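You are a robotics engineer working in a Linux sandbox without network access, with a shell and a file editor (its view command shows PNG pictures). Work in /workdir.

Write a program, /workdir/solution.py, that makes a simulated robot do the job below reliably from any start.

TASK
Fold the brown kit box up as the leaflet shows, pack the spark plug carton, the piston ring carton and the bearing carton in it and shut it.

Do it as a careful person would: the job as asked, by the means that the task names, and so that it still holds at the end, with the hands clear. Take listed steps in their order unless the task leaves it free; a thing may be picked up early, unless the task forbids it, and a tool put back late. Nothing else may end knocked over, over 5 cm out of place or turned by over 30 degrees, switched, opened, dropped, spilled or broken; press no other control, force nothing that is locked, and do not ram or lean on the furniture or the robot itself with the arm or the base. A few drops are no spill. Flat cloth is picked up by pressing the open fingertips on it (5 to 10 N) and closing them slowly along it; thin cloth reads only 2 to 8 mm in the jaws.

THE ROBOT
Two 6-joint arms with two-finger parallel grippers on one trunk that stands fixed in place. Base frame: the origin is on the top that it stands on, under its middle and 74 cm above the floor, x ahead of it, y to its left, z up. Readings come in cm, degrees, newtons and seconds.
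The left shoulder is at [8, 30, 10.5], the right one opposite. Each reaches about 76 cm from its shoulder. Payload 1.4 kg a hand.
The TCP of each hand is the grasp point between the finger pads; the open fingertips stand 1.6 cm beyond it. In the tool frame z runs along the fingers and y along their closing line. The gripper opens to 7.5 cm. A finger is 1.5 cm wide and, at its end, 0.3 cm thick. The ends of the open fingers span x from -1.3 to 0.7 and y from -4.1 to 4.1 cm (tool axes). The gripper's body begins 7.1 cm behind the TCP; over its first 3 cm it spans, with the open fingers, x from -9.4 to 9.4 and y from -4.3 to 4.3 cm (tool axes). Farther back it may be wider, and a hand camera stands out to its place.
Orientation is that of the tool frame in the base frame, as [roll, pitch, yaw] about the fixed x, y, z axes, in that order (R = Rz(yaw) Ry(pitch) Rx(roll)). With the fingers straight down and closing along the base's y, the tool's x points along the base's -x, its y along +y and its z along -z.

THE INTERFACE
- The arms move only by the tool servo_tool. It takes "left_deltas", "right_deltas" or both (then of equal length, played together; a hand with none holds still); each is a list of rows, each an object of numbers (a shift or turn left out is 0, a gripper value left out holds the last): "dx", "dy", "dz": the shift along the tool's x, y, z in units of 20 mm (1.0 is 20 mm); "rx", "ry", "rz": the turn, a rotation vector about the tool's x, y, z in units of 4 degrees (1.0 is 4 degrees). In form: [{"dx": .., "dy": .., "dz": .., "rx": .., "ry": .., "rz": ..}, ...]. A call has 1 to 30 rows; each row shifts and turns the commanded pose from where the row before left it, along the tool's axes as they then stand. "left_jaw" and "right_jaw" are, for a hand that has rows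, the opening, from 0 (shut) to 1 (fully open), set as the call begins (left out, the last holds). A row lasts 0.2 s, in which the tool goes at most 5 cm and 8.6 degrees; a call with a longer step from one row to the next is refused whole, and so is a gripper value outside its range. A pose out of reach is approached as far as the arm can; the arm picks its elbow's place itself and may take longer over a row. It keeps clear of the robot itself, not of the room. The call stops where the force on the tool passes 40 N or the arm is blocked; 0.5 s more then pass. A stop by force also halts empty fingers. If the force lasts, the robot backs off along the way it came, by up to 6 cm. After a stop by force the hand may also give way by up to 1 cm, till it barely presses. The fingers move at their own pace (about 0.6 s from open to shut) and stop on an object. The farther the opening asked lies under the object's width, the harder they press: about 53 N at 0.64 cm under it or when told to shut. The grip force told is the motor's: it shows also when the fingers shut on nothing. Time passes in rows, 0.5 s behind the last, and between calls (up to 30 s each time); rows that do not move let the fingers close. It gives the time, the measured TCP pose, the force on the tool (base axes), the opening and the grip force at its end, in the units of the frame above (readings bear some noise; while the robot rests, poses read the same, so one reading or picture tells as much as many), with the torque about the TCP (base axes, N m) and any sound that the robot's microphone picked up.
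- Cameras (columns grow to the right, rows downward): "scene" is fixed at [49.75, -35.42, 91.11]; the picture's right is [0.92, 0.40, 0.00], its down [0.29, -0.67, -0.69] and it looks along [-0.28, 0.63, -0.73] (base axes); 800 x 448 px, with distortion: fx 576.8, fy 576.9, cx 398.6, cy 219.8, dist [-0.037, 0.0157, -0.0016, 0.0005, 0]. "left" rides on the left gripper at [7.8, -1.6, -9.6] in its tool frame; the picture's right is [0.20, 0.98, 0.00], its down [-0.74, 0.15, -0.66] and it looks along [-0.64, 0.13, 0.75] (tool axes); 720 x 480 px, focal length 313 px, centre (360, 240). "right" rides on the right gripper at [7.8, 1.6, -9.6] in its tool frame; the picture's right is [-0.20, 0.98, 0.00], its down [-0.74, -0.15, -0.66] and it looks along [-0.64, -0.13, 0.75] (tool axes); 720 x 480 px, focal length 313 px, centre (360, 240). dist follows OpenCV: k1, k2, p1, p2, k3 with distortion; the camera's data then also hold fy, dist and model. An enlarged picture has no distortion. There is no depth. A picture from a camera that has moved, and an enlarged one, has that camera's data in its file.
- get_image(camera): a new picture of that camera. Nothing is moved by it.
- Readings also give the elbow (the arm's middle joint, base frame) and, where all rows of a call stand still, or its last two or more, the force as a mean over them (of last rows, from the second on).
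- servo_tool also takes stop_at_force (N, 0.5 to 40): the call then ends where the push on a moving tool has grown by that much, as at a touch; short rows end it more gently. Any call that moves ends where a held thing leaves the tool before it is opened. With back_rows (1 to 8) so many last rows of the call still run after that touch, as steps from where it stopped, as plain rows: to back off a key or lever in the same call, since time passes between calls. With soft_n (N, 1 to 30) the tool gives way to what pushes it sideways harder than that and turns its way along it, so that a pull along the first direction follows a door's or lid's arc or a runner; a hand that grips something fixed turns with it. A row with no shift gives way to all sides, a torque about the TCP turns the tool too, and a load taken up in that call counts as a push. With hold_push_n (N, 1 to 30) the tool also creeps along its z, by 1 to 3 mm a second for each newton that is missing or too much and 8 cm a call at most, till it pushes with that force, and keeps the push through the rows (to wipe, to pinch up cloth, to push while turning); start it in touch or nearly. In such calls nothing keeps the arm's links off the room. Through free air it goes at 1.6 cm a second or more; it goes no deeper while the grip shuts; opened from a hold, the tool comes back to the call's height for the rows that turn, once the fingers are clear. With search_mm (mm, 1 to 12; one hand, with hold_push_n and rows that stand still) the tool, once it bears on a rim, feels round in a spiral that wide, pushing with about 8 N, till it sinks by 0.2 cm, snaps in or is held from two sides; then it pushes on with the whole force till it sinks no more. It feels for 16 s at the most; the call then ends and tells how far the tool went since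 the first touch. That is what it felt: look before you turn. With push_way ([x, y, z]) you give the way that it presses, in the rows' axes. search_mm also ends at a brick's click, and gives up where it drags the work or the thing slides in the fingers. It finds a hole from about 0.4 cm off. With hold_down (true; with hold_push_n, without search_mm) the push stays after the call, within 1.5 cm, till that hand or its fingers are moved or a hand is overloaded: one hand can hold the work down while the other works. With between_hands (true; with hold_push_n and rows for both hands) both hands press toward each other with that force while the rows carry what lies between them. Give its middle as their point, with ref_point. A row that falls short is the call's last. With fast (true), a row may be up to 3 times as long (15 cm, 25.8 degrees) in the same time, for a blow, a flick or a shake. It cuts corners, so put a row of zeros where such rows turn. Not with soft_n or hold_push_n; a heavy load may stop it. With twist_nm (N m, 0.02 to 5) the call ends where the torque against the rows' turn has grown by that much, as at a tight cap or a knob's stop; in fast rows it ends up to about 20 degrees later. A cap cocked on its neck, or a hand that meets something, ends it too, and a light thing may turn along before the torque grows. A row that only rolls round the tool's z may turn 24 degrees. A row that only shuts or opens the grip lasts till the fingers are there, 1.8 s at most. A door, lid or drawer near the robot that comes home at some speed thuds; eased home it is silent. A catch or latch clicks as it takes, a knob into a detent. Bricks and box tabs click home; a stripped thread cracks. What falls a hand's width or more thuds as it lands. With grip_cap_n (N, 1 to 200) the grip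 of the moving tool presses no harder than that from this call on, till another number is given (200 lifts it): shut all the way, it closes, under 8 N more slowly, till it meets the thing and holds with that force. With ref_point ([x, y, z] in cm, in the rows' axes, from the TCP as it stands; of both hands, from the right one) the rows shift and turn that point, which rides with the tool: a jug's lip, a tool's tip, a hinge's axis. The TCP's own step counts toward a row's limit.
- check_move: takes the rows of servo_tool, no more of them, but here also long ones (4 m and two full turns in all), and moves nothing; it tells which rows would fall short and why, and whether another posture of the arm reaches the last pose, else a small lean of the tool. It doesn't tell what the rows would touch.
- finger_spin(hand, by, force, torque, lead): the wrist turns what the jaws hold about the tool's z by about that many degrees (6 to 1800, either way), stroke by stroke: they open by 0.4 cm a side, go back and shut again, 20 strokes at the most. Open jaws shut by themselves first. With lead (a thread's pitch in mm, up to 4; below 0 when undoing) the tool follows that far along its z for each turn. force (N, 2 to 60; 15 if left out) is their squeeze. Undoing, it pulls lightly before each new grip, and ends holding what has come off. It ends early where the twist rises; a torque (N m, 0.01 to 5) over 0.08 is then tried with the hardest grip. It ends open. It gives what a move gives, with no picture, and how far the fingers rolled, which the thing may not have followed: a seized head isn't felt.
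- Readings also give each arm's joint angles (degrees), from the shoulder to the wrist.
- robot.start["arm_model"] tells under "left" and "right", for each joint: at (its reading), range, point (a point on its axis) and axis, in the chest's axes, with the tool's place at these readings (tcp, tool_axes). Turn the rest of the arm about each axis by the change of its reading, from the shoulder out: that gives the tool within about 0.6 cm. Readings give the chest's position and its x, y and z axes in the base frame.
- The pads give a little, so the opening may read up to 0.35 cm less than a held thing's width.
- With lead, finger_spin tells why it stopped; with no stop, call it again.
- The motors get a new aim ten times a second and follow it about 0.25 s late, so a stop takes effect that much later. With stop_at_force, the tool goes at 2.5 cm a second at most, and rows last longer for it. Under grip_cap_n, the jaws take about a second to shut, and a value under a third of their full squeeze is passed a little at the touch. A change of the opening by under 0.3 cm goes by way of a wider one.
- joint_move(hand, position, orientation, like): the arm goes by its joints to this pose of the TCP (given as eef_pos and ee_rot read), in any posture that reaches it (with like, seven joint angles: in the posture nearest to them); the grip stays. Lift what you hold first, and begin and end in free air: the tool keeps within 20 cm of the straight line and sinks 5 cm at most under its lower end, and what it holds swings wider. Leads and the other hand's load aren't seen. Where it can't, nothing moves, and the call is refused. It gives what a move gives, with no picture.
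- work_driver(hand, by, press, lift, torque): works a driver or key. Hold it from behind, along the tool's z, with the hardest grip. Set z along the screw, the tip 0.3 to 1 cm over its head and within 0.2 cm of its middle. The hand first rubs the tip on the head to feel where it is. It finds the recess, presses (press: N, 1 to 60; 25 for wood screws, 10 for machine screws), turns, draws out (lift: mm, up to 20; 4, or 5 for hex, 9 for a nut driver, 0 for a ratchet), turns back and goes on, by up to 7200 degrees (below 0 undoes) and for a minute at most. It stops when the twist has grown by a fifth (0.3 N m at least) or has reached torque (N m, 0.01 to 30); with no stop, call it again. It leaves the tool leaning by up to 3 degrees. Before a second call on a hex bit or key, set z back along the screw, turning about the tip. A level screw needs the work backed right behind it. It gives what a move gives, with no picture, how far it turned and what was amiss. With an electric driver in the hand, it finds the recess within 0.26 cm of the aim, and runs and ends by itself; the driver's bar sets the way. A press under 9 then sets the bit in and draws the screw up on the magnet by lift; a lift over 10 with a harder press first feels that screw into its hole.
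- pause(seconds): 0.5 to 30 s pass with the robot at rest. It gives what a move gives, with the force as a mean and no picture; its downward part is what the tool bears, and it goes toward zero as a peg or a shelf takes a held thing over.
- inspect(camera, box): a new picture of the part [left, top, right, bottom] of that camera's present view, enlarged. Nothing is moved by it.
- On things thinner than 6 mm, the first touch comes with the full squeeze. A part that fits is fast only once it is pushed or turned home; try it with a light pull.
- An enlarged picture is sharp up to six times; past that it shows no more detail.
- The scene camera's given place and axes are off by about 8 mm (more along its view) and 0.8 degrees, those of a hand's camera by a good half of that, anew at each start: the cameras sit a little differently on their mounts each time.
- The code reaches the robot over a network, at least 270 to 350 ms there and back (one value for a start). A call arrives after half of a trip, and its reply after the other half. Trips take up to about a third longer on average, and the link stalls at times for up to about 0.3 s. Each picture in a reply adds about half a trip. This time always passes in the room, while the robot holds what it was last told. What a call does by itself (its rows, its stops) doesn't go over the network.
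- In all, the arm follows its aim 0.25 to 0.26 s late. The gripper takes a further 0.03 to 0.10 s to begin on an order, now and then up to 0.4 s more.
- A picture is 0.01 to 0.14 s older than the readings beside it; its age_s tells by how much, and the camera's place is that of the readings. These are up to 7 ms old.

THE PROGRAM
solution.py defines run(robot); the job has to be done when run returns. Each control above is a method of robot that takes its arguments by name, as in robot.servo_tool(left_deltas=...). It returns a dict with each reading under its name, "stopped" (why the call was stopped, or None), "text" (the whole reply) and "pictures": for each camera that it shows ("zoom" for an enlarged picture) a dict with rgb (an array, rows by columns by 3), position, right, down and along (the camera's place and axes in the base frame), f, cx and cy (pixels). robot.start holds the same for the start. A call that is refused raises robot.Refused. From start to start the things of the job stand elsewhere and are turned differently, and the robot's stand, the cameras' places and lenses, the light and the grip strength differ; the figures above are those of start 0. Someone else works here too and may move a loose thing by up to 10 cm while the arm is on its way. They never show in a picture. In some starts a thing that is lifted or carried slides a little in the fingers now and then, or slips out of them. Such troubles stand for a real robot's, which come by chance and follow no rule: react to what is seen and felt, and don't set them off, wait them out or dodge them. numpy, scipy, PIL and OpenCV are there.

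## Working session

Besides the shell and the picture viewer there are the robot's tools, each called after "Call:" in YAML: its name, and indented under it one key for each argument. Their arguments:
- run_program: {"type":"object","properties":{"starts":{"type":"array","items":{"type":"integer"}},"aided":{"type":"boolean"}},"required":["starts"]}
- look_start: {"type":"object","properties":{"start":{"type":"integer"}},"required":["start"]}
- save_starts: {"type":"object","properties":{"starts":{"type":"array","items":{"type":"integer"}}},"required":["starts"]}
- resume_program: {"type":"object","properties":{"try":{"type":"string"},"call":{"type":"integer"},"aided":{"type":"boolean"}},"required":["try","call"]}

Start 0 reads:
clock: 0.0
left_eef_pos: [39.8, 29.52, 11.09]
left_ee_rot: [-179.6, -0.7, -179.9]
left_contact_force: [0.6, 0.2, -1.8]
left_ft_torque: [-0.02, 0.02, -0.03]
left_opening: 7.49
left_grasp_force: 0.1
left_joint angles: [0.5, 25.3, 0.0, 76.8, 78.6, 89.6, 0.6]
left_elbow: [19.3, 29.88, 34.38]
right_eef_pos: [39.88, -29.69, 12.7]
right_ee_rot: [179.9, -1.0, 179.5]
right_contact_force: [0.7, -1.0, 1.3]
right_ft_torque: [0.03, -0.01, 0.02]
right_opening: 7.49
right_grasp_force: 0.0
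right_joint angles: [0.4, 26.1, 0.0, 72.1, 82.8, 89.9, 0.9]
right_elbow: [19.59, -29.89, 34.2]
chest position: [-0.01, -0.0, 10.5]
chest axes: [[1.0, 0.0, 0.0], [0.0, 1.0, 0.0], [0.0, 0.0, 1.0]]
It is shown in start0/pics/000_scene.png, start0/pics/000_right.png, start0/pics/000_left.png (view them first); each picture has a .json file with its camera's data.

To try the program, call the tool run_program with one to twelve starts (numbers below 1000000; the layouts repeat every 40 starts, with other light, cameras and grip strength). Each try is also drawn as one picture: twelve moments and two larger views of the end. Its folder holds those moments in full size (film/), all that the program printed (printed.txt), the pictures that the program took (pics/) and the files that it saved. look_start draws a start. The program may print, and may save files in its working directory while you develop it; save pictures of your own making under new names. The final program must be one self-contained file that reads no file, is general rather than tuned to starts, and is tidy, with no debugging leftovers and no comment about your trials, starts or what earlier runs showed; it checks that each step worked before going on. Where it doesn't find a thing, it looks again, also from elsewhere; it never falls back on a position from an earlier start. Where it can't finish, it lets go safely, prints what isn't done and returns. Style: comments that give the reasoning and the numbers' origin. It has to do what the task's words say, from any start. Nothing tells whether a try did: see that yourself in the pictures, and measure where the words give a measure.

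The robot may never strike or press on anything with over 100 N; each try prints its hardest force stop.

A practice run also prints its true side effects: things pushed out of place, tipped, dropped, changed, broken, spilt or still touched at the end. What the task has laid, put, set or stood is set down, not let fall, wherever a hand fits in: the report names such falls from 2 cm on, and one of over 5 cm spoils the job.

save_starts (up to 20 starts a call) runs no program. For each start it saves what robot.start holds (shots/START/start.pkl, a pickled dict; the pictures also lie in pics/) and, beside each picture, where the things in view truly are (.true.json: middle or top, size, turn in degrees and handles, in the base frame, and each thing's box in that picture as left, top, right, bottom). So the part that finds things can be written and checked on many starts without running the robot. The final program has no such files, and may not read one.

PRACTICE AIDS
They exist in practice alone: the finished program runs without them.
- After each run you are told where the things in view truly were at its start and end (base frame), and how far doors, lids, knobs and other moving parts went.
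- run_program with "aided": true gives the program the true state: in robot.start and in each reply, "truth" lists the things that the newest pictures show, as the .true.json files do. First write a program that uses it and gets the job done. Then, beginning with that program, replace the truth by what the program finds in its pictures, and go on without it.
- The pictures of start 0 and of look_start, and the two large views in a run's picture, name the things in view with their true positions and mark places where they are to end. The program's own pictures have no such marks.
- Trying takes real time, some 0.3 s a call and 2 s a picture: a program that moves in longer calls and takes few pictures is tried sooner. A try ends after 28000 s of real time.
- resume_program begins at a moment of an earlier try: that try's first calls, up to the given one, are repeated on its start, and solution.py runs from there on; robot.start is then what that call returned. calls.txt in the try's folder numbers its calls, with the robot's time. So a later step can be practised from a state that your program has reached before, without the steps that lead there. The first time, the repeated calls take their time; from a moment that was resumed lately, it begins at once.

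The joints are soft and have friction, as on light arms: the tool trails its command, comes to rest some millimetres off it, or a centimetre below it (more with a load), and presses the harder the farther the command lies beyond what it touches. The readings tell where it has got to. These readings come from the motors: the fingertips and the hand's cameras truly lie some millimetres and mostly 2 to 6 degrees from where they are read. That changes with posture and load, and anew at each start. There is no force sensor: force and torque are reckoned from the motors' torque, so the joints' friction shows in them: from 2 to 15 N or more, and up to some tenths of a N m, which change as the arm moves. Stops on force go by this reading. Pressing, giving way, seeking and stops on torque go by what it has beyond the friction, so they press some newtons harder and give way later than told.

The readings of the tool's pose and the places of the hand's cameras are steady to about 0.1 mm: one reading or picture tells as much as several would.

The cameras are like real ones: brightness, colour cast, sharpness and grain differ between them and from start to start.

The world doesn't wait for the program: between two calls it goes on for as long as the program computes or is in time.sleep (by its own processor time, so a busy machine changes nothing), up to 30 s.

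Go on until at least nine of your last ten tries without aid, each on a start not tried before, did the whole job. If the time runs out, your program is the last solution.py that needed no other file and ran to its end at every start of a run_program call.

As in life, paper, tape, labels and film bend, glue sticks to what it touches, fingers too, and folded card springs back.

```bash
cd /workdir && ls -laR . | head -50 && cat start0/pics/*.json; nproc; free -g; python3 -V
```

```text
.:
total 16
drwxr-xr-x  4 agent agent 4096 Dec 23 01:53 .
drwxr-xr-x 22 root  root  4096 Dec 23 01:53 ..
drwxr-xr-x  2 agent agent 4096 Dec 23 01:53 pics
drwxr-xr-x  3 agent agent 4096 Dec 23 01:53 start0

./pics:
total 8
drwxr-xr-x 2 agent agent 4096 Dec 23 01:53 .
drwxr-xr-x 4 agent agent 4096 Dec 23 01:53 ..

./start0:
total 12
drwxr-xr-x 3 agent agent 4096 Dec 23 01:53 .
drwxr-xr-x 4 agent agent 4096 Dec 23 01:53 ..
drwxr-xr-x 2 agent agent 4096 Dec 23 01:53 pics

./start0/pics:
total 1376
drwxr-xr-x 2 agent agent   4096 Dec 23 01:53 .
drwxr-xr-x 3 agent agent   4096 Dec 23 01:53 ..
-rw-r--r-- 1 agent agent    194 Jan  1  1970 000_left.json
-rw-r--r-- 1 agent agent 429845 Jan  1  1970 000_left.png
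-rw-r--r-- 1 agent agent    194 Jan  1  1970 000_right.json
-rw-r--r-- 1 agent agent 433924 Jan  1  1970 000_right.png
-rw-r--r-- 1 agent agent    268 Jan  1  1970 000_scene.json
-rw-r--r-- 1 agent agent 523391 Jan  1  1970 000_scene.png
{"position": [32.03, 28.01, 20.79], "right": [-0.204, 0.9789, -0.0054], "down": [0.747, 0.1592, 0.6455], "along": [0.6327, 0.1277, -0.7638], "f": 312.8, "cx": 360.0, "cy": 240.0, "age_s": 0.119}{"position": [32.23, -28.01, 22.4], "right": [0.2109, 0.9775, -0.003], "down": [0.7491, -0.1597, 0.643], "along": [0.628, -0.1378, -0.7659], "f": 312.8, "cx": 360.0, "cy": 240.0, "age_s": 0.097}{"position": [49.75, -35.42, 91.11], "right": [0.916, 0.4011, 0.0], "down": [0.292, -0.6669, -0.6856], "along": [-0.275, 0.628, -0.728], "f": 576.8, "cx": 398.6, "cy": 219.8, "fy": 576.9, "dist": [-0.037, 0.0157, -0.0016, 0.0005, 0], "model": "radial", "age_s": 0.122}2
               total        used        free      shared  buff/cache   available
Mem:               3           0           3           0           0           3
Swap:              0           0           0
Python 3.13.15
```

View /workdir/start0/pics/000_scene.png

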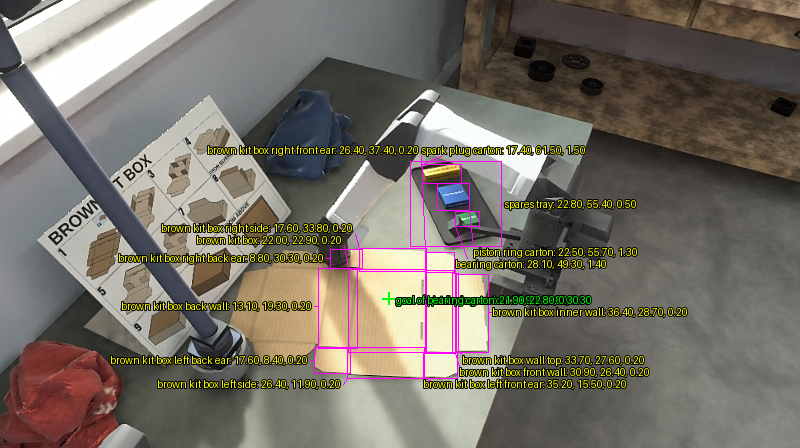

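View /workdir/start0/pics/000_right.png

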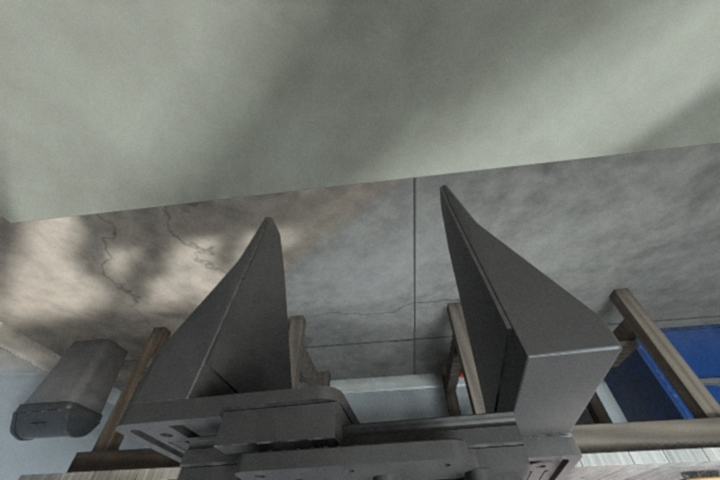

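View /workdir/start0/pics/000_left.png

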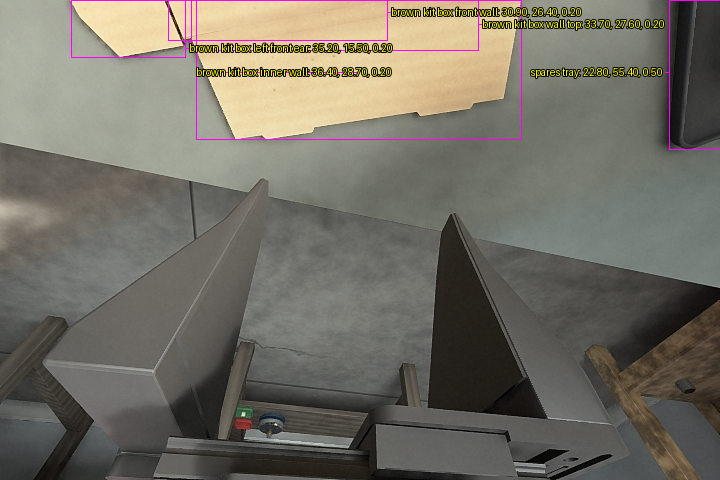

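Call:
save_starts:
  starts: [0,1,2,3,4,5,6,7,8,9,10,11,12,13,14,15,16,17,18,19]

```text
shots/0: start.pkl, pics/000_scene.true.json, pics/000_right.true.json, pics/000_left.true.json
shots/1: start.pkl, pics/000_scene.true.json, pics/000_right.true.json, pics/000_left.true.json
shots/2: start.pkl, pics/000_scene.true.json, pics/000_right.true.json, pics/000_left.true.json
shots/3: start.pkl, pics/000_scene.true.json, pics/000_right.true.json, pics/000_left.true.json
shots/4: start.pkl, pics/000_scene.true.json, pics/000_right.true.json, pics/000_left.true.json
shots/5: start.pkl, pics/000_scene.true.json, pics/000_right.true.json, pics/000_left.true.json
shots/6: start.pkl, pics/000_scene.true.json, pics/000_right.true.json, pics/000_left.true.json
shots/7: start.pkl, pics/000_scene.true.json, pics/000_right.true.json, pics/000_left.true.json
shots/8: start.pkl, pics/000_scene.true.json, pics/000_right.true.json, pics/000_left.true.json
shots/9: start.pkl, pics/000_scene.true.json, pics/000_right.true.json, pics/000_left.true.json
shots/10: start.pkl, pics/000_scene.true.json, pics/000_right.true.json, pics/000_left.true.json
shots/11: start.pkl, pics/000_scene.true.json, pics/000_right.true.json, pics/000_left.true.json
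shots/12: start.pkl, pics/000_scene.true.json, pics/000_right.true.json, pics/000_left.true.json
shots/13: start.pkl, pics/000_scene.true.json, pics/000_right.true.json, pics/000_left.true.json
shots/14: start.pkl, pics/000_scene.true.json, pics/000_right.true.json, pics/000_left.true.json
shots/15: start.pkl, pics/000_scene.true.json, pics/000_right.true.json, pics/000_left.true.json
shots/16: start.pkl, pics/000_scene.true.json, pics/000_right.true.json, pics/000_left.true.json
shots/17: start.pkl, pics/000_scene.true.json, pics/000_right.true.json, pics/000_left.true.json
shots/18: start.pkl, pics/000_scene.true.json, pics/000_right.true.json, pics/000_left.true.json
shots/19: start.pkl, pics/000_scene.true.json, pics/000_right.true.json, pics/000_left.true.json
```

Call:
save_starts:
  starts: [20,21,22,23,24,25,26,27,28,29,30,31,32,33,34,35,36,37,38,39]

```text
shots/20: start.pkl, pics/000_scene.true.json, pics/000_right.true.json, pics/000_left.true.json
shots/21: start.pkl, pics/000_scene.true.json, pics/000_right.true.json, pics/000_left.true.json
shots/22: start.pkl, pics/000_scene.true.json, pics/000_right.true.json, pics/000_left.true.json
shots/23: start.pkl, pics/000_scene.true.json, pics/000_right.true.json, pics/000_left.true.json
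shots/24: start.pkl, pics/000_scene.true.json, pics/000_right.true.json, pics/000_left.true.json
shots/25: start.pkl, pics/000_scene.true.json, pics/000_right.true.json, pics/000_left.true.json
shots/26: start.pkl, pics/000_scene.true.json, pics/000_right.true.json, pics/000_left.true.json
shots/27: start.pkl, pics/000_scene.true.json, pics/000_right.true.json, pics/000_left.true.json
shots/28: start.pkl, pics/000_scene.true.json, pics/000_right.true.json, pics/000_left.true.json
shots/29: start.pkl, pics/000_scene.true.json, pics/000_right.true.json, pics/000_left.true.json
shots/30: start.pkl, pics/000_scene.true.json, pics/000_right.true.json, pics/000_left.true.json
shots/31: start.pkl, pics/000_scene.true.json, pics/000_right.true.json, pics/000_left.true.json
shots/32: start.pkl, pics/000_scene.true.json, pics/000_right.true.json, pics/000_left.true.json
shots/33: start.pkl, pics/000_scene.true.json, pics/000_right.true.json, pics/000_left.true.json
shots/34: start.pkl, pics/000_scene.true.json, pics/000_right.true.json, pics/000_left.true.json
shots/35: start.pkl, pics/000_scene.true.json, pics/000_right.true.json, pics/000_left.true.json
shots/36: start.pkl, pics/000_scene.true.json, pics/000_right.true.json, pics/000_left.true.json
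shots/37: start.pkl, pics/000_scene.true.json, pics/000_right.true.json, pics/000_left.true.json
shots/38: start.pkl, pics/000_scene.true.json, pics/000_right.true.json, pics/000_left.true.json
shots/39: start.pkl, pics/000_scene.true.json, pics/000_right.true.json, pics/000_left.true.json
```

```bash
cd /workdir && ls -R shots/0; cat shots/0/pics/000_scene.true.json; echo; python3 -c "
import pickle
d=pickle.load(open('shots/0/start.pkl','rb'))
for k,v in d.items():
    if k=='pictures':
        for c,p in v.items(): print(c,{a:(b if a!='rgb' else b.shape) for a,b in p.items()})
    else: print(k,repr(v))
"; pip list 2>/dev/null
```

```text
shots/0:
pics
start.pkl

shots/0/pics:
000_left.json
000_left.png
000_left.true.json
000_right.json
000_right.png
000_right.true.json
000_scene.json
000_scene.png
000_scene.true.json
{"time_s": 0.0, "things": [{"name": "brown kit box", "centre": [22.0, 22.9, 0.2], "size": [18.3, 13.8, 0.3], "yaw": 112.0, "tilt": 0, "foot_top_z": [0.0, 0.3], "box": [348, 269, 426, 352]}, {"name": "spark plug carton", "centre": [17.4, 61.5, 1.5], "size": [8.6, 2.2, 2.2], "yaw": 41.0, "tilt": 0, "foot_top_z": [0.4, 2.6], "box": [422, 164, 461, 183]}, {"name": "brown kit box inside", "top": [21.9, 22.8, 0.3], "size": [15.6, 10.1], "yaw": 112.0}, {"name": "piston ring carton", "centre": [22.5, 55.7, 1.3], "size": [5.6, 5.6, 1.7], "yaw": 41.0, "tilt": 0, "foot_top_z": [0.4, 2.1], "box": [437, 183, 469, 210]}, {"name": "bearing carton", "centre": [28.1, 49.3, 1.4], "size": [4.4, 3.4, 2.0], "yaw": 41.0, "tilt": 0, "foot_top_z": [0.4, 2.4], "box": [455, 211, 479, 226]}, {"name": "brown kit box inner wall", "centre": [36.4, 28.7, 0.2], "handles": [[38.1, 29.3, 0.2]], "moves": "turns", "axis": [0.37, -0.93, 0.0], "pivot": [34.0, 27.7, 0.2], "now": -0.0, "shut_open":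 [90.0, 0.0], "box": [456, 274, 488, 352]}, {"name": "brown kit box wall top", "centre": [33.7, 27.6, 0.2], "moves": "turns", "axis": [0.37, -0.93, 0.0], "pivot": [33.3, 27.4, 0.2], "now": -0.0, "shut_open": [90.0, 0.0], "box": [452, 273, 458, 352]}, {"name": "brown kit box front wall", "centre": [30.9, 26.4, 0.2], "moves": "turns", "axis": [0.37, -0.93, 0.0], "pivot": [28.4, 25.4, 0.2], "now": -0.0, "shut_open": [90.0, 0.0], "box": [425, 270, 455, 353]}, {"name": "brown kit box left front ear", "centre": [35.2, 15.5, 0.2], "handles": [[36.9, 17.3, 0.2]], "moves": "turns", "axis": [0.37, -0.93, 0.0], "pivot": [32.5, 14.3, 0.2], "now": -0.0, "shut_open": [90.0, 0.0], "box": [423, 352, 457, 378]}, {"name": "brown kit box right front ear", "centre": [26.4, 37.4, 0.2], "handles": [[28.7, 37.8, 0.2]], "moves": "turns", "axis": [0.37, -0.93, 0.0], "pivot": [23.7, 36.3, 0.2], "now": -0.0, "shut_open": [90.0, 0.0], "box": [425, 252, 454, 272]}, {"name": "brown kit box left side", "centre": [26.4, 11.9, 0.2], "moves": "turns", "axis": [-0.93, -0.37, 0.0], "pivot": [25.4, 14.4, 0.2], "now": -0.0, "shut_open": [90.0, 0.0], "box": [347, 347, 424, 378]}, {"name": "brown kit box right side", "centre": [17.6, 33.8, 0.2], "moves": "turns", "axis": [0.93, 0.37, 0.0], "pivot": [18.6, 31.4, 0.2], "now": -0.0, "shut_open": [90.0, 0.0], "box": [359, 248, 426, 271]}, {"name": "brown kit box back wall", "centre": [13.1, 19.3, 0.2], "moves": "turns", "axis": [-0.37, 0.93, 0.0], "pivot": [15.6, 20.3, 0.2], "now": -0.0, "shut_open": [90.0, 0.0], "box": [318, 268, 357, 348]}, {"name": "brown kit box left back ear", "centre": [17.6, 8.4, 0.2], "handles": [[15.1, 8.5, 0.2]], "moves": "turns", "axis": [-0.37, 0.93, 0.0], "pivot": [20.4, 9.4, 0.2], "now": 0.0, "shut_open": [90.0, 0.0], "box": [314, 347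, 350, 373]}, {"name": "spares tray", "centre": [22.8, 55.4, 0.5], "size": [13.0, 25.0, 1.0], "yaw": 41.0, "tilt": 0, "foot_top_z": [0.0, 1.0], "box": [410, 161, 501, 246]}, {"name": "brown kit box right back ear", "centre": [8.8, 30.3, 0.2], "handles": [[6.8, 29.0, 0.2]], "moves": "turns", "axis": [-0.37, 0.93, 0.0], "pivot": [11.5, 31.4, 0.2], "now": 0.0, "shut_open": [90.0, 0.0], "box": [330, 249, 362, 268]}]}
stopped None
text 'clock: 0.0\nleft_eef_pos: [39.8, 29.52, 11.09]\nleft_ee_rot: [-179.6, -0.7, -179.9]\nleft_contact_force: [0.6, 0.2, -1.8]\nleft_ft_torque: [-0.02, 0.02, -0.03]\nleft_opening: 7.49\nleft_grasp_force: 0.1\nleft_joint angles: [0.5, 25.3, 0.0, 76.8, 78.6, 89.6, 0.6]\nleft_elbow: [19.3, 29.88, 34.38]\nright_eef_pos: [39.88, -29.69, 12.7]\nright_ee_rot: [179.9, -1.0, 179.5]\nright_contact_force: [0.7, -1.0, 1.3]\nright_ft_torque: [0.03, -0.01, 0.02]\nright_opening: 7.49\nright_grasp_force: 0.0\nright_joint angles: [0.4, 26.1, 0.0, 72.1, 82.8, 89.9, 0.9]\nright_elbow: [19.59, -29.89, 34.2]\nchest position: [-0.01, -0.0, 10.5]\nchest axes: [[1.0, 0.0, 0.0], [0.0, 1.0, 0.0], [0.0, 0.0, 1.0]]'
clock 0.0
left_eef_pos [39.8, 29.52, 11.09]
left_ee_rot [-179.6, -0.7, -179.9]
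left_contact_force [0.6, 0.2, -1.8]
left_ft_torque [-0.02, 0.02, -0.03]
left_opening 7.49
left_grasp_force 0.1
left_joint angles [0.5, 25.3, 0.0, 76.8, 78.6, 89.6, 0.6]
left_elbow [19.3, 29.88, 34.38]
right_eef_pos [39.88, -29.69, 12.7]
right_ee_rot [179.9, -1.0, 179.5]
right_contact_force [0.7, -1.0, 1.3]
right_ft_torque [0.03, -0.01, 0.02]
right_opening 7.49
right_grasp_force 0.0
right_joint angles [0.4, 26.1, 0.0, 72.1, 82.8, 89.9, 0.9]
right_elbow [19.59, -29.89, 34.2]
chest position [-0.01, -0.0, 10.5]
chest axes [[1.0, 0.0, 0.0], [0.0, 1.0, 0.0], [0.0, 0.0, 1.0]]
scene {'position': array([ 49.75, -35.42,  91.11]), 'right': array([0.916 , 0.4011, 0.    ]), 'down': array([ 0.292 , -0.6669, -0.6856]), 'along': array([-0.275,  0.628, -0.728]), 'f': 576.8, 'cx': 398.6, 'cy': 219.8, 'fy': 576.9, 'dist': array([-0.037 ,  0.0157, -0.0016,  0.0005,  0.    ]), 'model': 'radial', 'age_s': 0.122, 'rgb': (448, 800, 3)}
right {'position': array([ 32.23, -28.01,  22.4 ]), 'right': array([ 0.2109,  0.9775, -0.003 ]), 'down': array([ 0.7491, -0.1597,  0.643 ]), 'along': array([ 0.628 , -0.1378, -0.7659]), 'f': 312.8, 'cx': 360.0, 'cy': 240.0, 'age_s': 0.097, 'rgb': (480, 720, 3)}
left {'position': array([32.03, 28.01, 20.79]), 'right': array([-0.204 ,  0.9789, -0.0054]), 'down': array([0.747 , 0.1592, 0.6455]), 'along': array([ 0.6327,  0.1277, -0.7638]), 'f': 312.8, 'cx': 360.0, 'cy': 240.0, 'age_s': 0.119, 'rgb': (480, 720, 3)}
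arm_model {'left': {'at': [0.5, 25.32, 0.0, 76.85, 78.56, 89.57, 0.57], 'range': [[-148.0, 173.0], [-88.0, 118.0], [0.0, 0.0], [2.0, 175.0], [-88.0, 88.0], [2.0, 178.0], [-118.0, 118.0]], 'point': [[6.0, 30.0, -4.09], [8.0, 29.98, 0.0], [8.0, 29.98, 0.0], [19.29, 29.88, 23.87], [44.51, 29.66, 24.57], [48.36, 29.63, 17.12], [44.37, 29.64, 13.64]], 'axis': [[0.0, 0.0, -1.0], [0.0088, 1.0, 0.0], [0.0, 0.0, 0.0], [0.0088, 1.0, 0.0], [0.0088, 1.0, 0.0], [0.9999, -0.0088, -0.0128], [0.0129, 0.0074, 0.9999]], 'slides': [False, False, False, False, False, False, False], 'tcp': [39.8, 29.53, 0.6], 'tool_axes': [[-0.9999, -0.0012, 0.0129], [-0.0013, 1.0, -0.0074], [-0.0129, -0.0074, -0.9999]]}, 'right': {'at': [0.39, 26.09, 0.0, 72.14, 82.77, 89.9, 0.86], 'range': [[-148.0, 173.0], [-88.0, 118.0], [0.0, 0.0], [2.0, 175.0], [-88.0, 88.0], [2.0, 178.0], [-118.0, 118.0]], 'point': [[6.0, -30.0, -4.09], [8.0, -29.98, 0.0], [8.0, -29.98, 0.0], [19.61, -29.91, 23.71], [44.72, -29.74, 26.15], [48.54, -29.71, 18.68], [44.53, -29.73, 15.22]], 'axis': [[0.0, 0.0, 1.0], [-0.0068, 1.0, 0.0], [0.0, 0.0, 0.0], [-0.0068, 1.0, 0.0], [-0.0068, 1.0, 0.0], [-0.9998, -0.0068, 0.0175], [-0.0175, 0.0016, -0.9998]], 'slides': [False, False, False, False, False, False, False], 'tcp': [39.9, -29.68, 2.2], 'tool_axes': [[-0.9998, 0.0082, 0.0175], [0.0083, 1.0, 0.0014], [-0.0175, 0.0016, -0.9998]]}}
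```

```bash
cd /workdir && mkdir -p v && python3 -c "
import json,pickle,numpy as np
from PIL import Image
for s in range(40):
    t=json.load(open(f'shots/{s}/pics/000_scene.true.json'))['things']
    d={x['name']:x for x in t}
    p=pickle.load(open(f'shots/{s}/start.pkl','rb'))
    b=d['brown kit box']
    print(s,b['centre'],b['size'],b['yaw'],'|',[(d[k]['centre'][:2],d[k]['size'],d[k]['yaw']) if k in d else None for k in ['spares tray','spark plug carton','piston ring carton','bearing carton']],p['pictures']['scene']['position'])
names=set()
for s in range(40):
    for c in ['scene','left','right']:
        names|={x['name'] for x in json.load(open(f'shots/{s}/pics/000_{c}.true.json'))['things']}
print(names)
for k in range(0,40,8):
    ims=[pickle.load(open(f'shots/{s}/start.pkl','rb'))['pictures']['scene']['rgb'] for s in range(k,k+8)]
    Image.fromarray(np.vstack([np.hstack(ims[i:i+2]) for i in range(0,8,2)])).save(f'v/m{k}.png')
"
```

```text
0 [22.0, 22.9, 0.2] [18.3, 13.8, 0.3] 112.0 | [([22.8, 55.4], [13.0, 25.0, 1.0], 41.0), ([17.4, 61.5], [8.6, 2.2, 2.2], 41.0), ([22.5, 55.7], [5.6, 5.6, 1.7], 41.0), ([28.1, 49.3], [4.4, 3.4, 2.0], 41.0)] [ 49.75 -35.42  91.11]
1 [16.3, -6.7, 0.2] [18.3, 13.8, 0.3] 103.0 | [([23.8, 30.0], [13.0, 25.0, 1.0], -151.0), ([27.7, 22.8], [8.6, 2.2, 2.2], -151.0), ([24.0, 29.7], [5.6, 5.6, 1.7], -151.0), ([19.9, 37.0], [4.4, 3.4, 2.0], -151.0)] [ 93.52  90.38 139.69]
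2 [20.4, -7.3, 0.2] [18.3, 13.8, 0.3] 59.0 | [([30.1, 23.2], [13.0, 25.0, 1.0], 155.0), ([26.6, 15.8], [8.6, 2.2, 2.2], 155.0), ([29.9, 22.9], [5.6, 5.6, 1.7], 155.0), ([33.5, 30.5], [4.4, 3.4, 2.0], 155.0)] [118.91  90.83 123.39]
3 [21.0, -16.5, 0.2] [18.3, 13.8, 0.3] 85.0 | [([28.6, 12.2], [13.0, 25.0, 1.0], 97.0), ([20.4, 11.2], [8.6, 2.2, 2.2], 97.0), ([28.2, 12.1], [5.6, 5.6, 1.7], 97.0), ([36.5, 13.1], [4.4, 3.4, 2.0], 97.0)] [ 37.72 -64.5   85.34]
4 [24.2, -35.2, 0.2] [18.3, 13.8, 0.3] 97.0 | [([27.0, 4.3], [13.0, 25.0, 1.0], -110.0), ([34.7, 1.5], [8.6, 2.2, 2.2], -110.0), ([27.4, 4.2], [5.6, 5.6, 1.7], -110.0), ([19.5, 7.0], [4.4, 3.4, 2.0], -110.0)] [ 22.92 -92.63  66.44]
5 [15.1, 3.7, 0.2] [18.3, 13.8, 0.3] -75.0 | [([28.9, -20.4], [13.0, 25.0, 1.0], 87.0), ([20.7, -19.9], [8.6, 2.2, 2.2], 87.0), ([28.5, -20.4], [5.6, 5.6, 1.7], 87.0), ([36.8, -20.8], [4.4, 3.4, 2.0], 87.0)] [-21.24 -71.4  104.99]
6 [25.6, -36.6, 0.2] [18.3, 13.8, 0.3] 63.0 | [None, ([17.2, -5.1], [8.6, 2.2, 2.2], 174.0), ([18.0, 2.6], [5.6, 5.6, 1.7], 174.0), ([18.9, 11.0], [4.4, 3.4, 2.0], 174.0)] [51.32 47.68 83.74]
7 [15.9, 6.9, 0.2] [18.3, 13.8, 0.3] -94.0 | [([23.6, -26.9], [13.0, 25.0, 1.0], 7.0), None, ([23.6, -26.5], [5.6, 5.6, 1.7], 7.0), ([24.6, -34.8], [4.4, 3.4, 2.0], 7.0)] [ -72.45 -105.51   94.92]
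8 [18.8, 13.1, 0.2] [18.3, 13.8, 0.3] -59.0 | [([24.0, -13.5], [13.0, 25.0, 1.0], 87.0), ([15.8, -13.0], [8.6, 2.2, 2.2], 87.0), ([23.6, -13.4], [5.6, 5.6, 1.7], 87.0), ([32.0, -13.8], [4.4, 3.4, 2.0], 87.0)] [-58.97  68.67 142.68]
9 [20.2, -5.4, 0.2] [18.3, 13.8, 0.3] 58.0 | [([27.0, 19.0], [13.0, 25.0, 1.0], -90.0), ([35.2, 19.0], [8.6, 2.2, 2.2], -90.0), ([27.4, 19.0], [5.6, 5.6, 1.7], -90.0), ([19.0, 19.1], [4.4, 3.4, 2.0], -90.0)] [ 61.84  19.33 136.29]
10 [16.9, 7.7, 0.2] [18.3, 13.8, 0.3] -88.0 | [([26.6, -24.9], [13.0, 25.0, 1.0], -130.0), ([32.9, -30.2], [8.6, 2.2, 2.2], -130.0), ([26.9, -25.2], [5.6, 5.6, 1.7], -130.0), ([20.5, -19.8], [4.4, 3.4, 2.0], -130.0)] [ -7.37 -76.66 106.83]
11 [26.5, -38.1, 0.2] [18.3, 13.8, 0.3] -160.0 | [([25.4, 6.4], [13.0, 25.0, 1.0], 53.0), ([18.8, 11.4], [8.6, 2.2, 2.2], 53.0), ([25.1, 6.7], [5.6, 5.6, 1.7], 53.0), None] [ 59.44 -95.62 123.52]
12 [25.1, -19.9, 0.2] [18.3, 13.8, 0.3] 105.0 | [([29.0, 13.6], [13.0, 25.0, 1.0], 104.0), ([21.0, 11.6], [8.6, 2.2, 2.2], 104.0), ([28.6, 13.5], [5.6, 5.6, 1.7], 104.0), ([36.7, 15.5], [4.4, 3.4, 2.0], 104.0)] [ 37.56 -67.85  83.51]
13 [21.8, -7.0, 0.2] [18.3, 13.8, 0.3] 92.0 | [([31.2, 29.2], [13.0, 25.0, 1.0], 4.0), ([30.6, 37.3], [8.6, 2.2, 2.2], 4.0), ([31.1, 29.6], [5.6, 5.6, 1.7], 4.0), ([31.7, 21.2], [4.4, 3.4, 2.0], 4.0)] [66.47 61.34 76.47]
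14 [18.1, 47.0, 0.2] [18.3, 13.8, 0.3] -12.0 | [([21.2, 6.2], [13.0, 25.0, 1.0], -3.0), None, ([21.3, 6.6], [5.6, 5.6, 1.7], -3.0), ([20.8, -1.8], [4.4, 3.4, 2.0], -3.0)] [-27.85 122.92 154.89]
15 [27.0, -10.2, 0.2] [18.3, 13.8, 0.3] 138.0 | [([31.7, 26.5], [13.0, 25.0, 1.0], 13.0), ([29.8, 34.4], [8.6, 2.2, 2.2], 13.0), ([31.6, 26.9], [5.6, 5.6, 1.7], 13.0), ([33.6, 18.7], [4.4, 3.4, 2.0], 13.0)] [ 34.42   8.35 110.37]
16 [21.6, -19.7, 0.2] [18.3, 13.8, 0.3] 95.0 | [([17.6, 13.6], [13.0, 25.0, 1.0], 96.0), ([9.4, 12.7], [8.6, 2.2, 2.2], 96.0), ([17.2, 13.5], [5.6, 5.6, 1.7], 96.0), ([25.5, 14.5], [4.4, 3.4, 2.0], 96.0)] [ 42.7  -71.89  61.98]
17 [21.4, -2.4, 0.2] [18.3, 13.8, 0.3] -163.0 | [([29.1, 32.0], [13.0, 25.0, 1.0], -134.0), ([35.0, 26.3], [8.6, 2.2, 2.2], -134.0), ([29.4, 31.7], [5.6, 5.6, 1.7], -134.0), ([23.3, 37.6], [4.4, 3.4, 2.0], -134.0)] [71.17 45.79 84.28]
18 [21.5, -22.3, 0.2] [18.3, 13.8, 0.3] 108.0 | [([23.9, 11.1], [13.0, 25.0, 1.0], -56.0), ([30.8, 15.7], [8.6, 2.2, 2.2], -56.0), ([24.3, 11.4], [5.6, 5.6, 1.7], -56.0), ([17.3, 6.7], [4.4, 3.4, 2.0], -56.0)] [ 75.55 104.33 123.69]
19 [25.7, -0.6, 0.2] [18.3, 13.8, 0.3] -164.0 | [([24.0, 37.4], [13.0, 25.0, 1.0], -170.0), ([25.4, 29.3], [8.6, 2.2, 2.2], -170.0), ([24.1, 37.0], [5.6, 5.6, 1.7], -170.0), ([22.6, 45.3], [4.4, 3.4, 2.0], -170.0)] [ 125.29 -128.22  150.02]
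20 [29.1, 12.1, 0.2] [18.3, 13.8, 0.3] -149.0 | [None, ([13.7, 59.5], [8.6, 2.2, 2.2], 69.0), ([21.0, 56.7], [5.6, 5.6, 1.7], 69.0), ([28.8, 53.8], [4.4, 3.4, 2.0], 69.0)] [ 66.59 -36.86  81.1 ]
21 [19.6, 4.3, 0.2] [18.3, 13.8, 0.3] -129.0 | [([26.6, -33.6], [13.0, 25.0, 1.0], 0.0), ([26.7, -25.4], [8.6, 2.2, 2.2], 0.0), ([26.6, -33.2], [5.6, 5.6, 1.7], 0.0), ([26.6, -41.6], [4.4, 3.4, 2.0], 0.0)] [-22.85  30.43  82.02]
22 [17.6, 6.2, 0.2] [18.3, 13.8, 0.3] -82.0 | [([25.3, -32.6], [13.0, 25.0, 1.0], -12.0), ([26.9, -24.6], [8.6, 2.2, 2.2], -12.0), ([25.4, -32.3], [5.6, 5.6, 1.7], -12.0), ([23.7, -40.5], [4.4, 3.4, 2.0], -12.0)] [ -63.43 -117.45   95.18]
23 [20.1, -14.6, 0.2] [18.3, 13.8, 0.3] 93.0 | [([20.4, 12.5], [13.0, 25.0, 1.0], -84.0), ([28.6, 13.4], [8.6, 2.2, 2.2], -84.0), None, ([12.5, 11.7], [4.4, 3.4, 2.0], -84.0)] [20.96 53.75 86.29]
24 [16.4, 4.1, 0.2] [18.3, 13.8, 0.3] -114.0 | [([27.6, -24.5], [13.0, 25.0, 1.0], 80.0), ([19.5, -23.1], [8.6, 2.2, 2.2], 80.0), ([27.2, -24.5], [5.6, 5.6, 1.7], 80.0), ([35.5, -25.9], [4.4, 3.4, 2.0], 80.0)] [-24.77 -38.05  80.48]
25 [23.7, -22.0, 0.2] [18.3, 13.8, 0.3] 102.0 | [([14.7, 14.3], [13.0, 25.0, 1.0], -95.0), ([22.8, 13.6], [8.6, 2.2, 2.2], -95.0), ([15.0, 14.2], [5.6, 5.6, 1.7], -95.0), ([6.7, 14.9], [4.4, 3.4, 2.0], -95.0)] [ 86.67  47.3  105.75]
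26 [20.5, -11.5, 0.2] [18.3, 13.8, 0.3] 155.0 | [([24.0, 23.0], [13.0, 25.0, 1.0], 180.0), None, ([24.0, 22.6], [5.6, 5.6, 1.7], 180.0), ([24.1, 31.0], [4.4, 3.4, 2.0], 180.0)] [46.25 54.37 83.69]
27 [22.0, -22.1, 0.2] [18.3, 13.8, 0.3] 72.0 | [([22.0, 8.4], [13.0, 25.0, 1.0], -119.0), ([29.2, 4.5], [8.6, 2.2, 2.2], -119.0), ([22.4, 8.2], [5.6, 5.6, 1.7], -119.0), ([15.0, 12.2], [4.4, 3.4, 2.0], -119.0)] [  80.29 -112.2   133.37]
28 [21.7, -38.6, 0.2] [18.3, 13.8, 0.3] -175.0 | [([18.4, 7.0], [13.0, 25.0, 1.0], -159.0), ([21.4, -0.6], [8.6, 2.2, 2.2], -159.0), None, ([15.5, 14.5], [4.4, 3.4, 2.0], -159.0)] [  63.42 -102.02  111.85]
29 [22.8, -9.3, 0.2] [18.3, 13.8, 0.3] 74.0 | [([28.7, 22.7], [13.0, 25.0, 1.0], -137.0), ([34.3, 16.7], [8.6, 2.2, 2.2], -137.0), ([29.0, 22.4], [5.6, 5.6, 1.7], -137.0), ([23.3, 28.6], [4.4, 3.4, 2.0], -137.0)] [ 178.75 -187.92  147.99]
30 [20.4, -9.4, 0.2] [18.3, 13.8, 0.3] 70.0 | [([23.5, 17.9], [13.0, 25.0, 1.0], -84.0), ([31.7, 18.8], [8.6, 2.2, 2.2], -84.0), ([23.9, 17.9], [5.6, 5.6, 1.7], -84.0), ([15.6, 17.0], [4.4, 3.4, 2.0], -84.0)] [ 28.5   12.88 102.17]
31 [22.4, -48.8, 0.2] [18.3, 13.8, 0.3] 144.0 | [([18.4, -2.8], [13.0, 25.0, 1.0], 16.0), None, ([18.3, -2.4], [5.6, 5.6, 1.7], 16.0), ([20.6, -10.5], [4.4, 3.4, 2.0], 16.0)] [ 61.16 -78.37  92.6 ]
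32 [30.3, -31.1, 0.2] [18.3, 13.8, 0.3] -165.0 | [None, ([14.8, -0.2], [8.6, 2.2, 2.2], 120.0), ([21.5, 3.7], [5.6, 5.6, 1.7], 120.0), ([28.8, 7.9], [4.4, 3.4, 2.0], 120.0)] [102.98  63.84 148.47]
33 [18.5, 10.1, 0.2] [18.3, 13.8, 0.3] -77.0 | [([24.5, -27.9], [13.0, 25.0, 1.0], -171.0), ([25.9, -36.0], [8.6, 2.2, 2.2], -171.0), ([24.6, -28.3], [5.6, 5.6, 1.7], -171.0), ([23.2, -20.1], [4.4, 3.4, 2.0], -171.0)] [ -9.36 -89.02  98.53]
34 [26.7, -27.2, 0.2] [18.3, 13.8, 0.3] -156.0 | [([30.1, 22.5], [13.0, 25.0, 1.0], -91.0), ([38.3, 22.3], [8.6, 2.2, 2.2], -91.0), ([30.5, 22.5], [5.6, 5.6, 1.7], -91.0), ([22.1, 22.7], [4.4, 3.4, 2.0], -91.0)] [ 36.37 -75.57  90.04]
35 [16.2, 47.4, 0.2] [18.3, 13.8, 0.3] 176.0 | [([27.3, 5.1], [13.0, 25.0, 1.0], 20.0), ([24.4, 12.8], [8.6, 2.2, 2.2], 20.0), ([27.2, 5.5], [5.6, 5.6, 1.7], 20.0), ([30.1, -2.4], [4.4, 3.4, 2.0], 20.0)] [ -3.65 133.13  81.85]
36 [22.0, -19.8, 0.2] [18.3, 13.8, 0.3] 95.0 | [([26.9, 8.8], [13.0, 25.0, 1.0], 6.0), ([26.0, 17.0], [8.6, 2.2, 2.2], 6.0), None, ([27.8, 0.9], [4.4, 3.4, 2.0], 6.0)] [ 98.39  98.19 125.33]
37 [25.2, -26.0, 0.2] [18.3, 13.8, 0.3] 163.0 | [([24.4, 14.7], [13.0, 25.0, 1.0], -78.0), ([32.5, 16.4], [8.6, 2.2, 2.2], -78.0), ([24.8, 14.8], [5.6, 5.6, 1.7], -78.0), ([16.6, 13.0], [4.4, 3.4, 2.0], -78.0)] [ 36.96 -90.    64.34]
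38 [17.8, -5.7, 0.2] [18.3, 13.8, 0.3] 104.0 | [([25.8, 25.3], [13.0, 25.0, 1.0], 167.0), ([23.9, 17.3], [8.6, 2.2, 2.2], 167.0), ([25.7, 24.9], [5.6, 5.6, 1.7], 167.0), ([27.6, 33.1], [4.4, 3.4, 2.0], 167.0)] [ 60.16  74.39 112.54]
39 [20.8, -5.2, 0.2] [18.3, 13.8, 0.3] 125.0 | [([29.7, 29.0], [13.0, 25.0, 1.0], -165.0), ([31.8, 21.1], [8.6, 2.2, 2.2], -165.0), ([29.8, 28.6], [5.6, 5.6, 1.7], -165.0), ([27.7, 36.7], [4.4, 3.4, 2.0], -165.0)] [ 57.29  74.59 116.75]
{'box folding leaflet', 'blue work shorts', 'bearing carton', 'brown kit box right back ear', 'red work t-shirt', 'spares tray', 'spark plug carton', 'brown kit box right lid wing', 'brown kit box front wall', 'brown kit box lid', 'brown kit box left front ear', 'brown kit box wall top', 'piston ring carton', 'brown kit box right side', 'brown kit box', 'brown kit box inside', 'brown kit box left side', 'brown kit box left back ear', 'brown kit box right front ear', 'brown kit box back wall', 'brown kit box lid flap', 'brown kit box left lid wing', 'brown kit box inner wall'}
```

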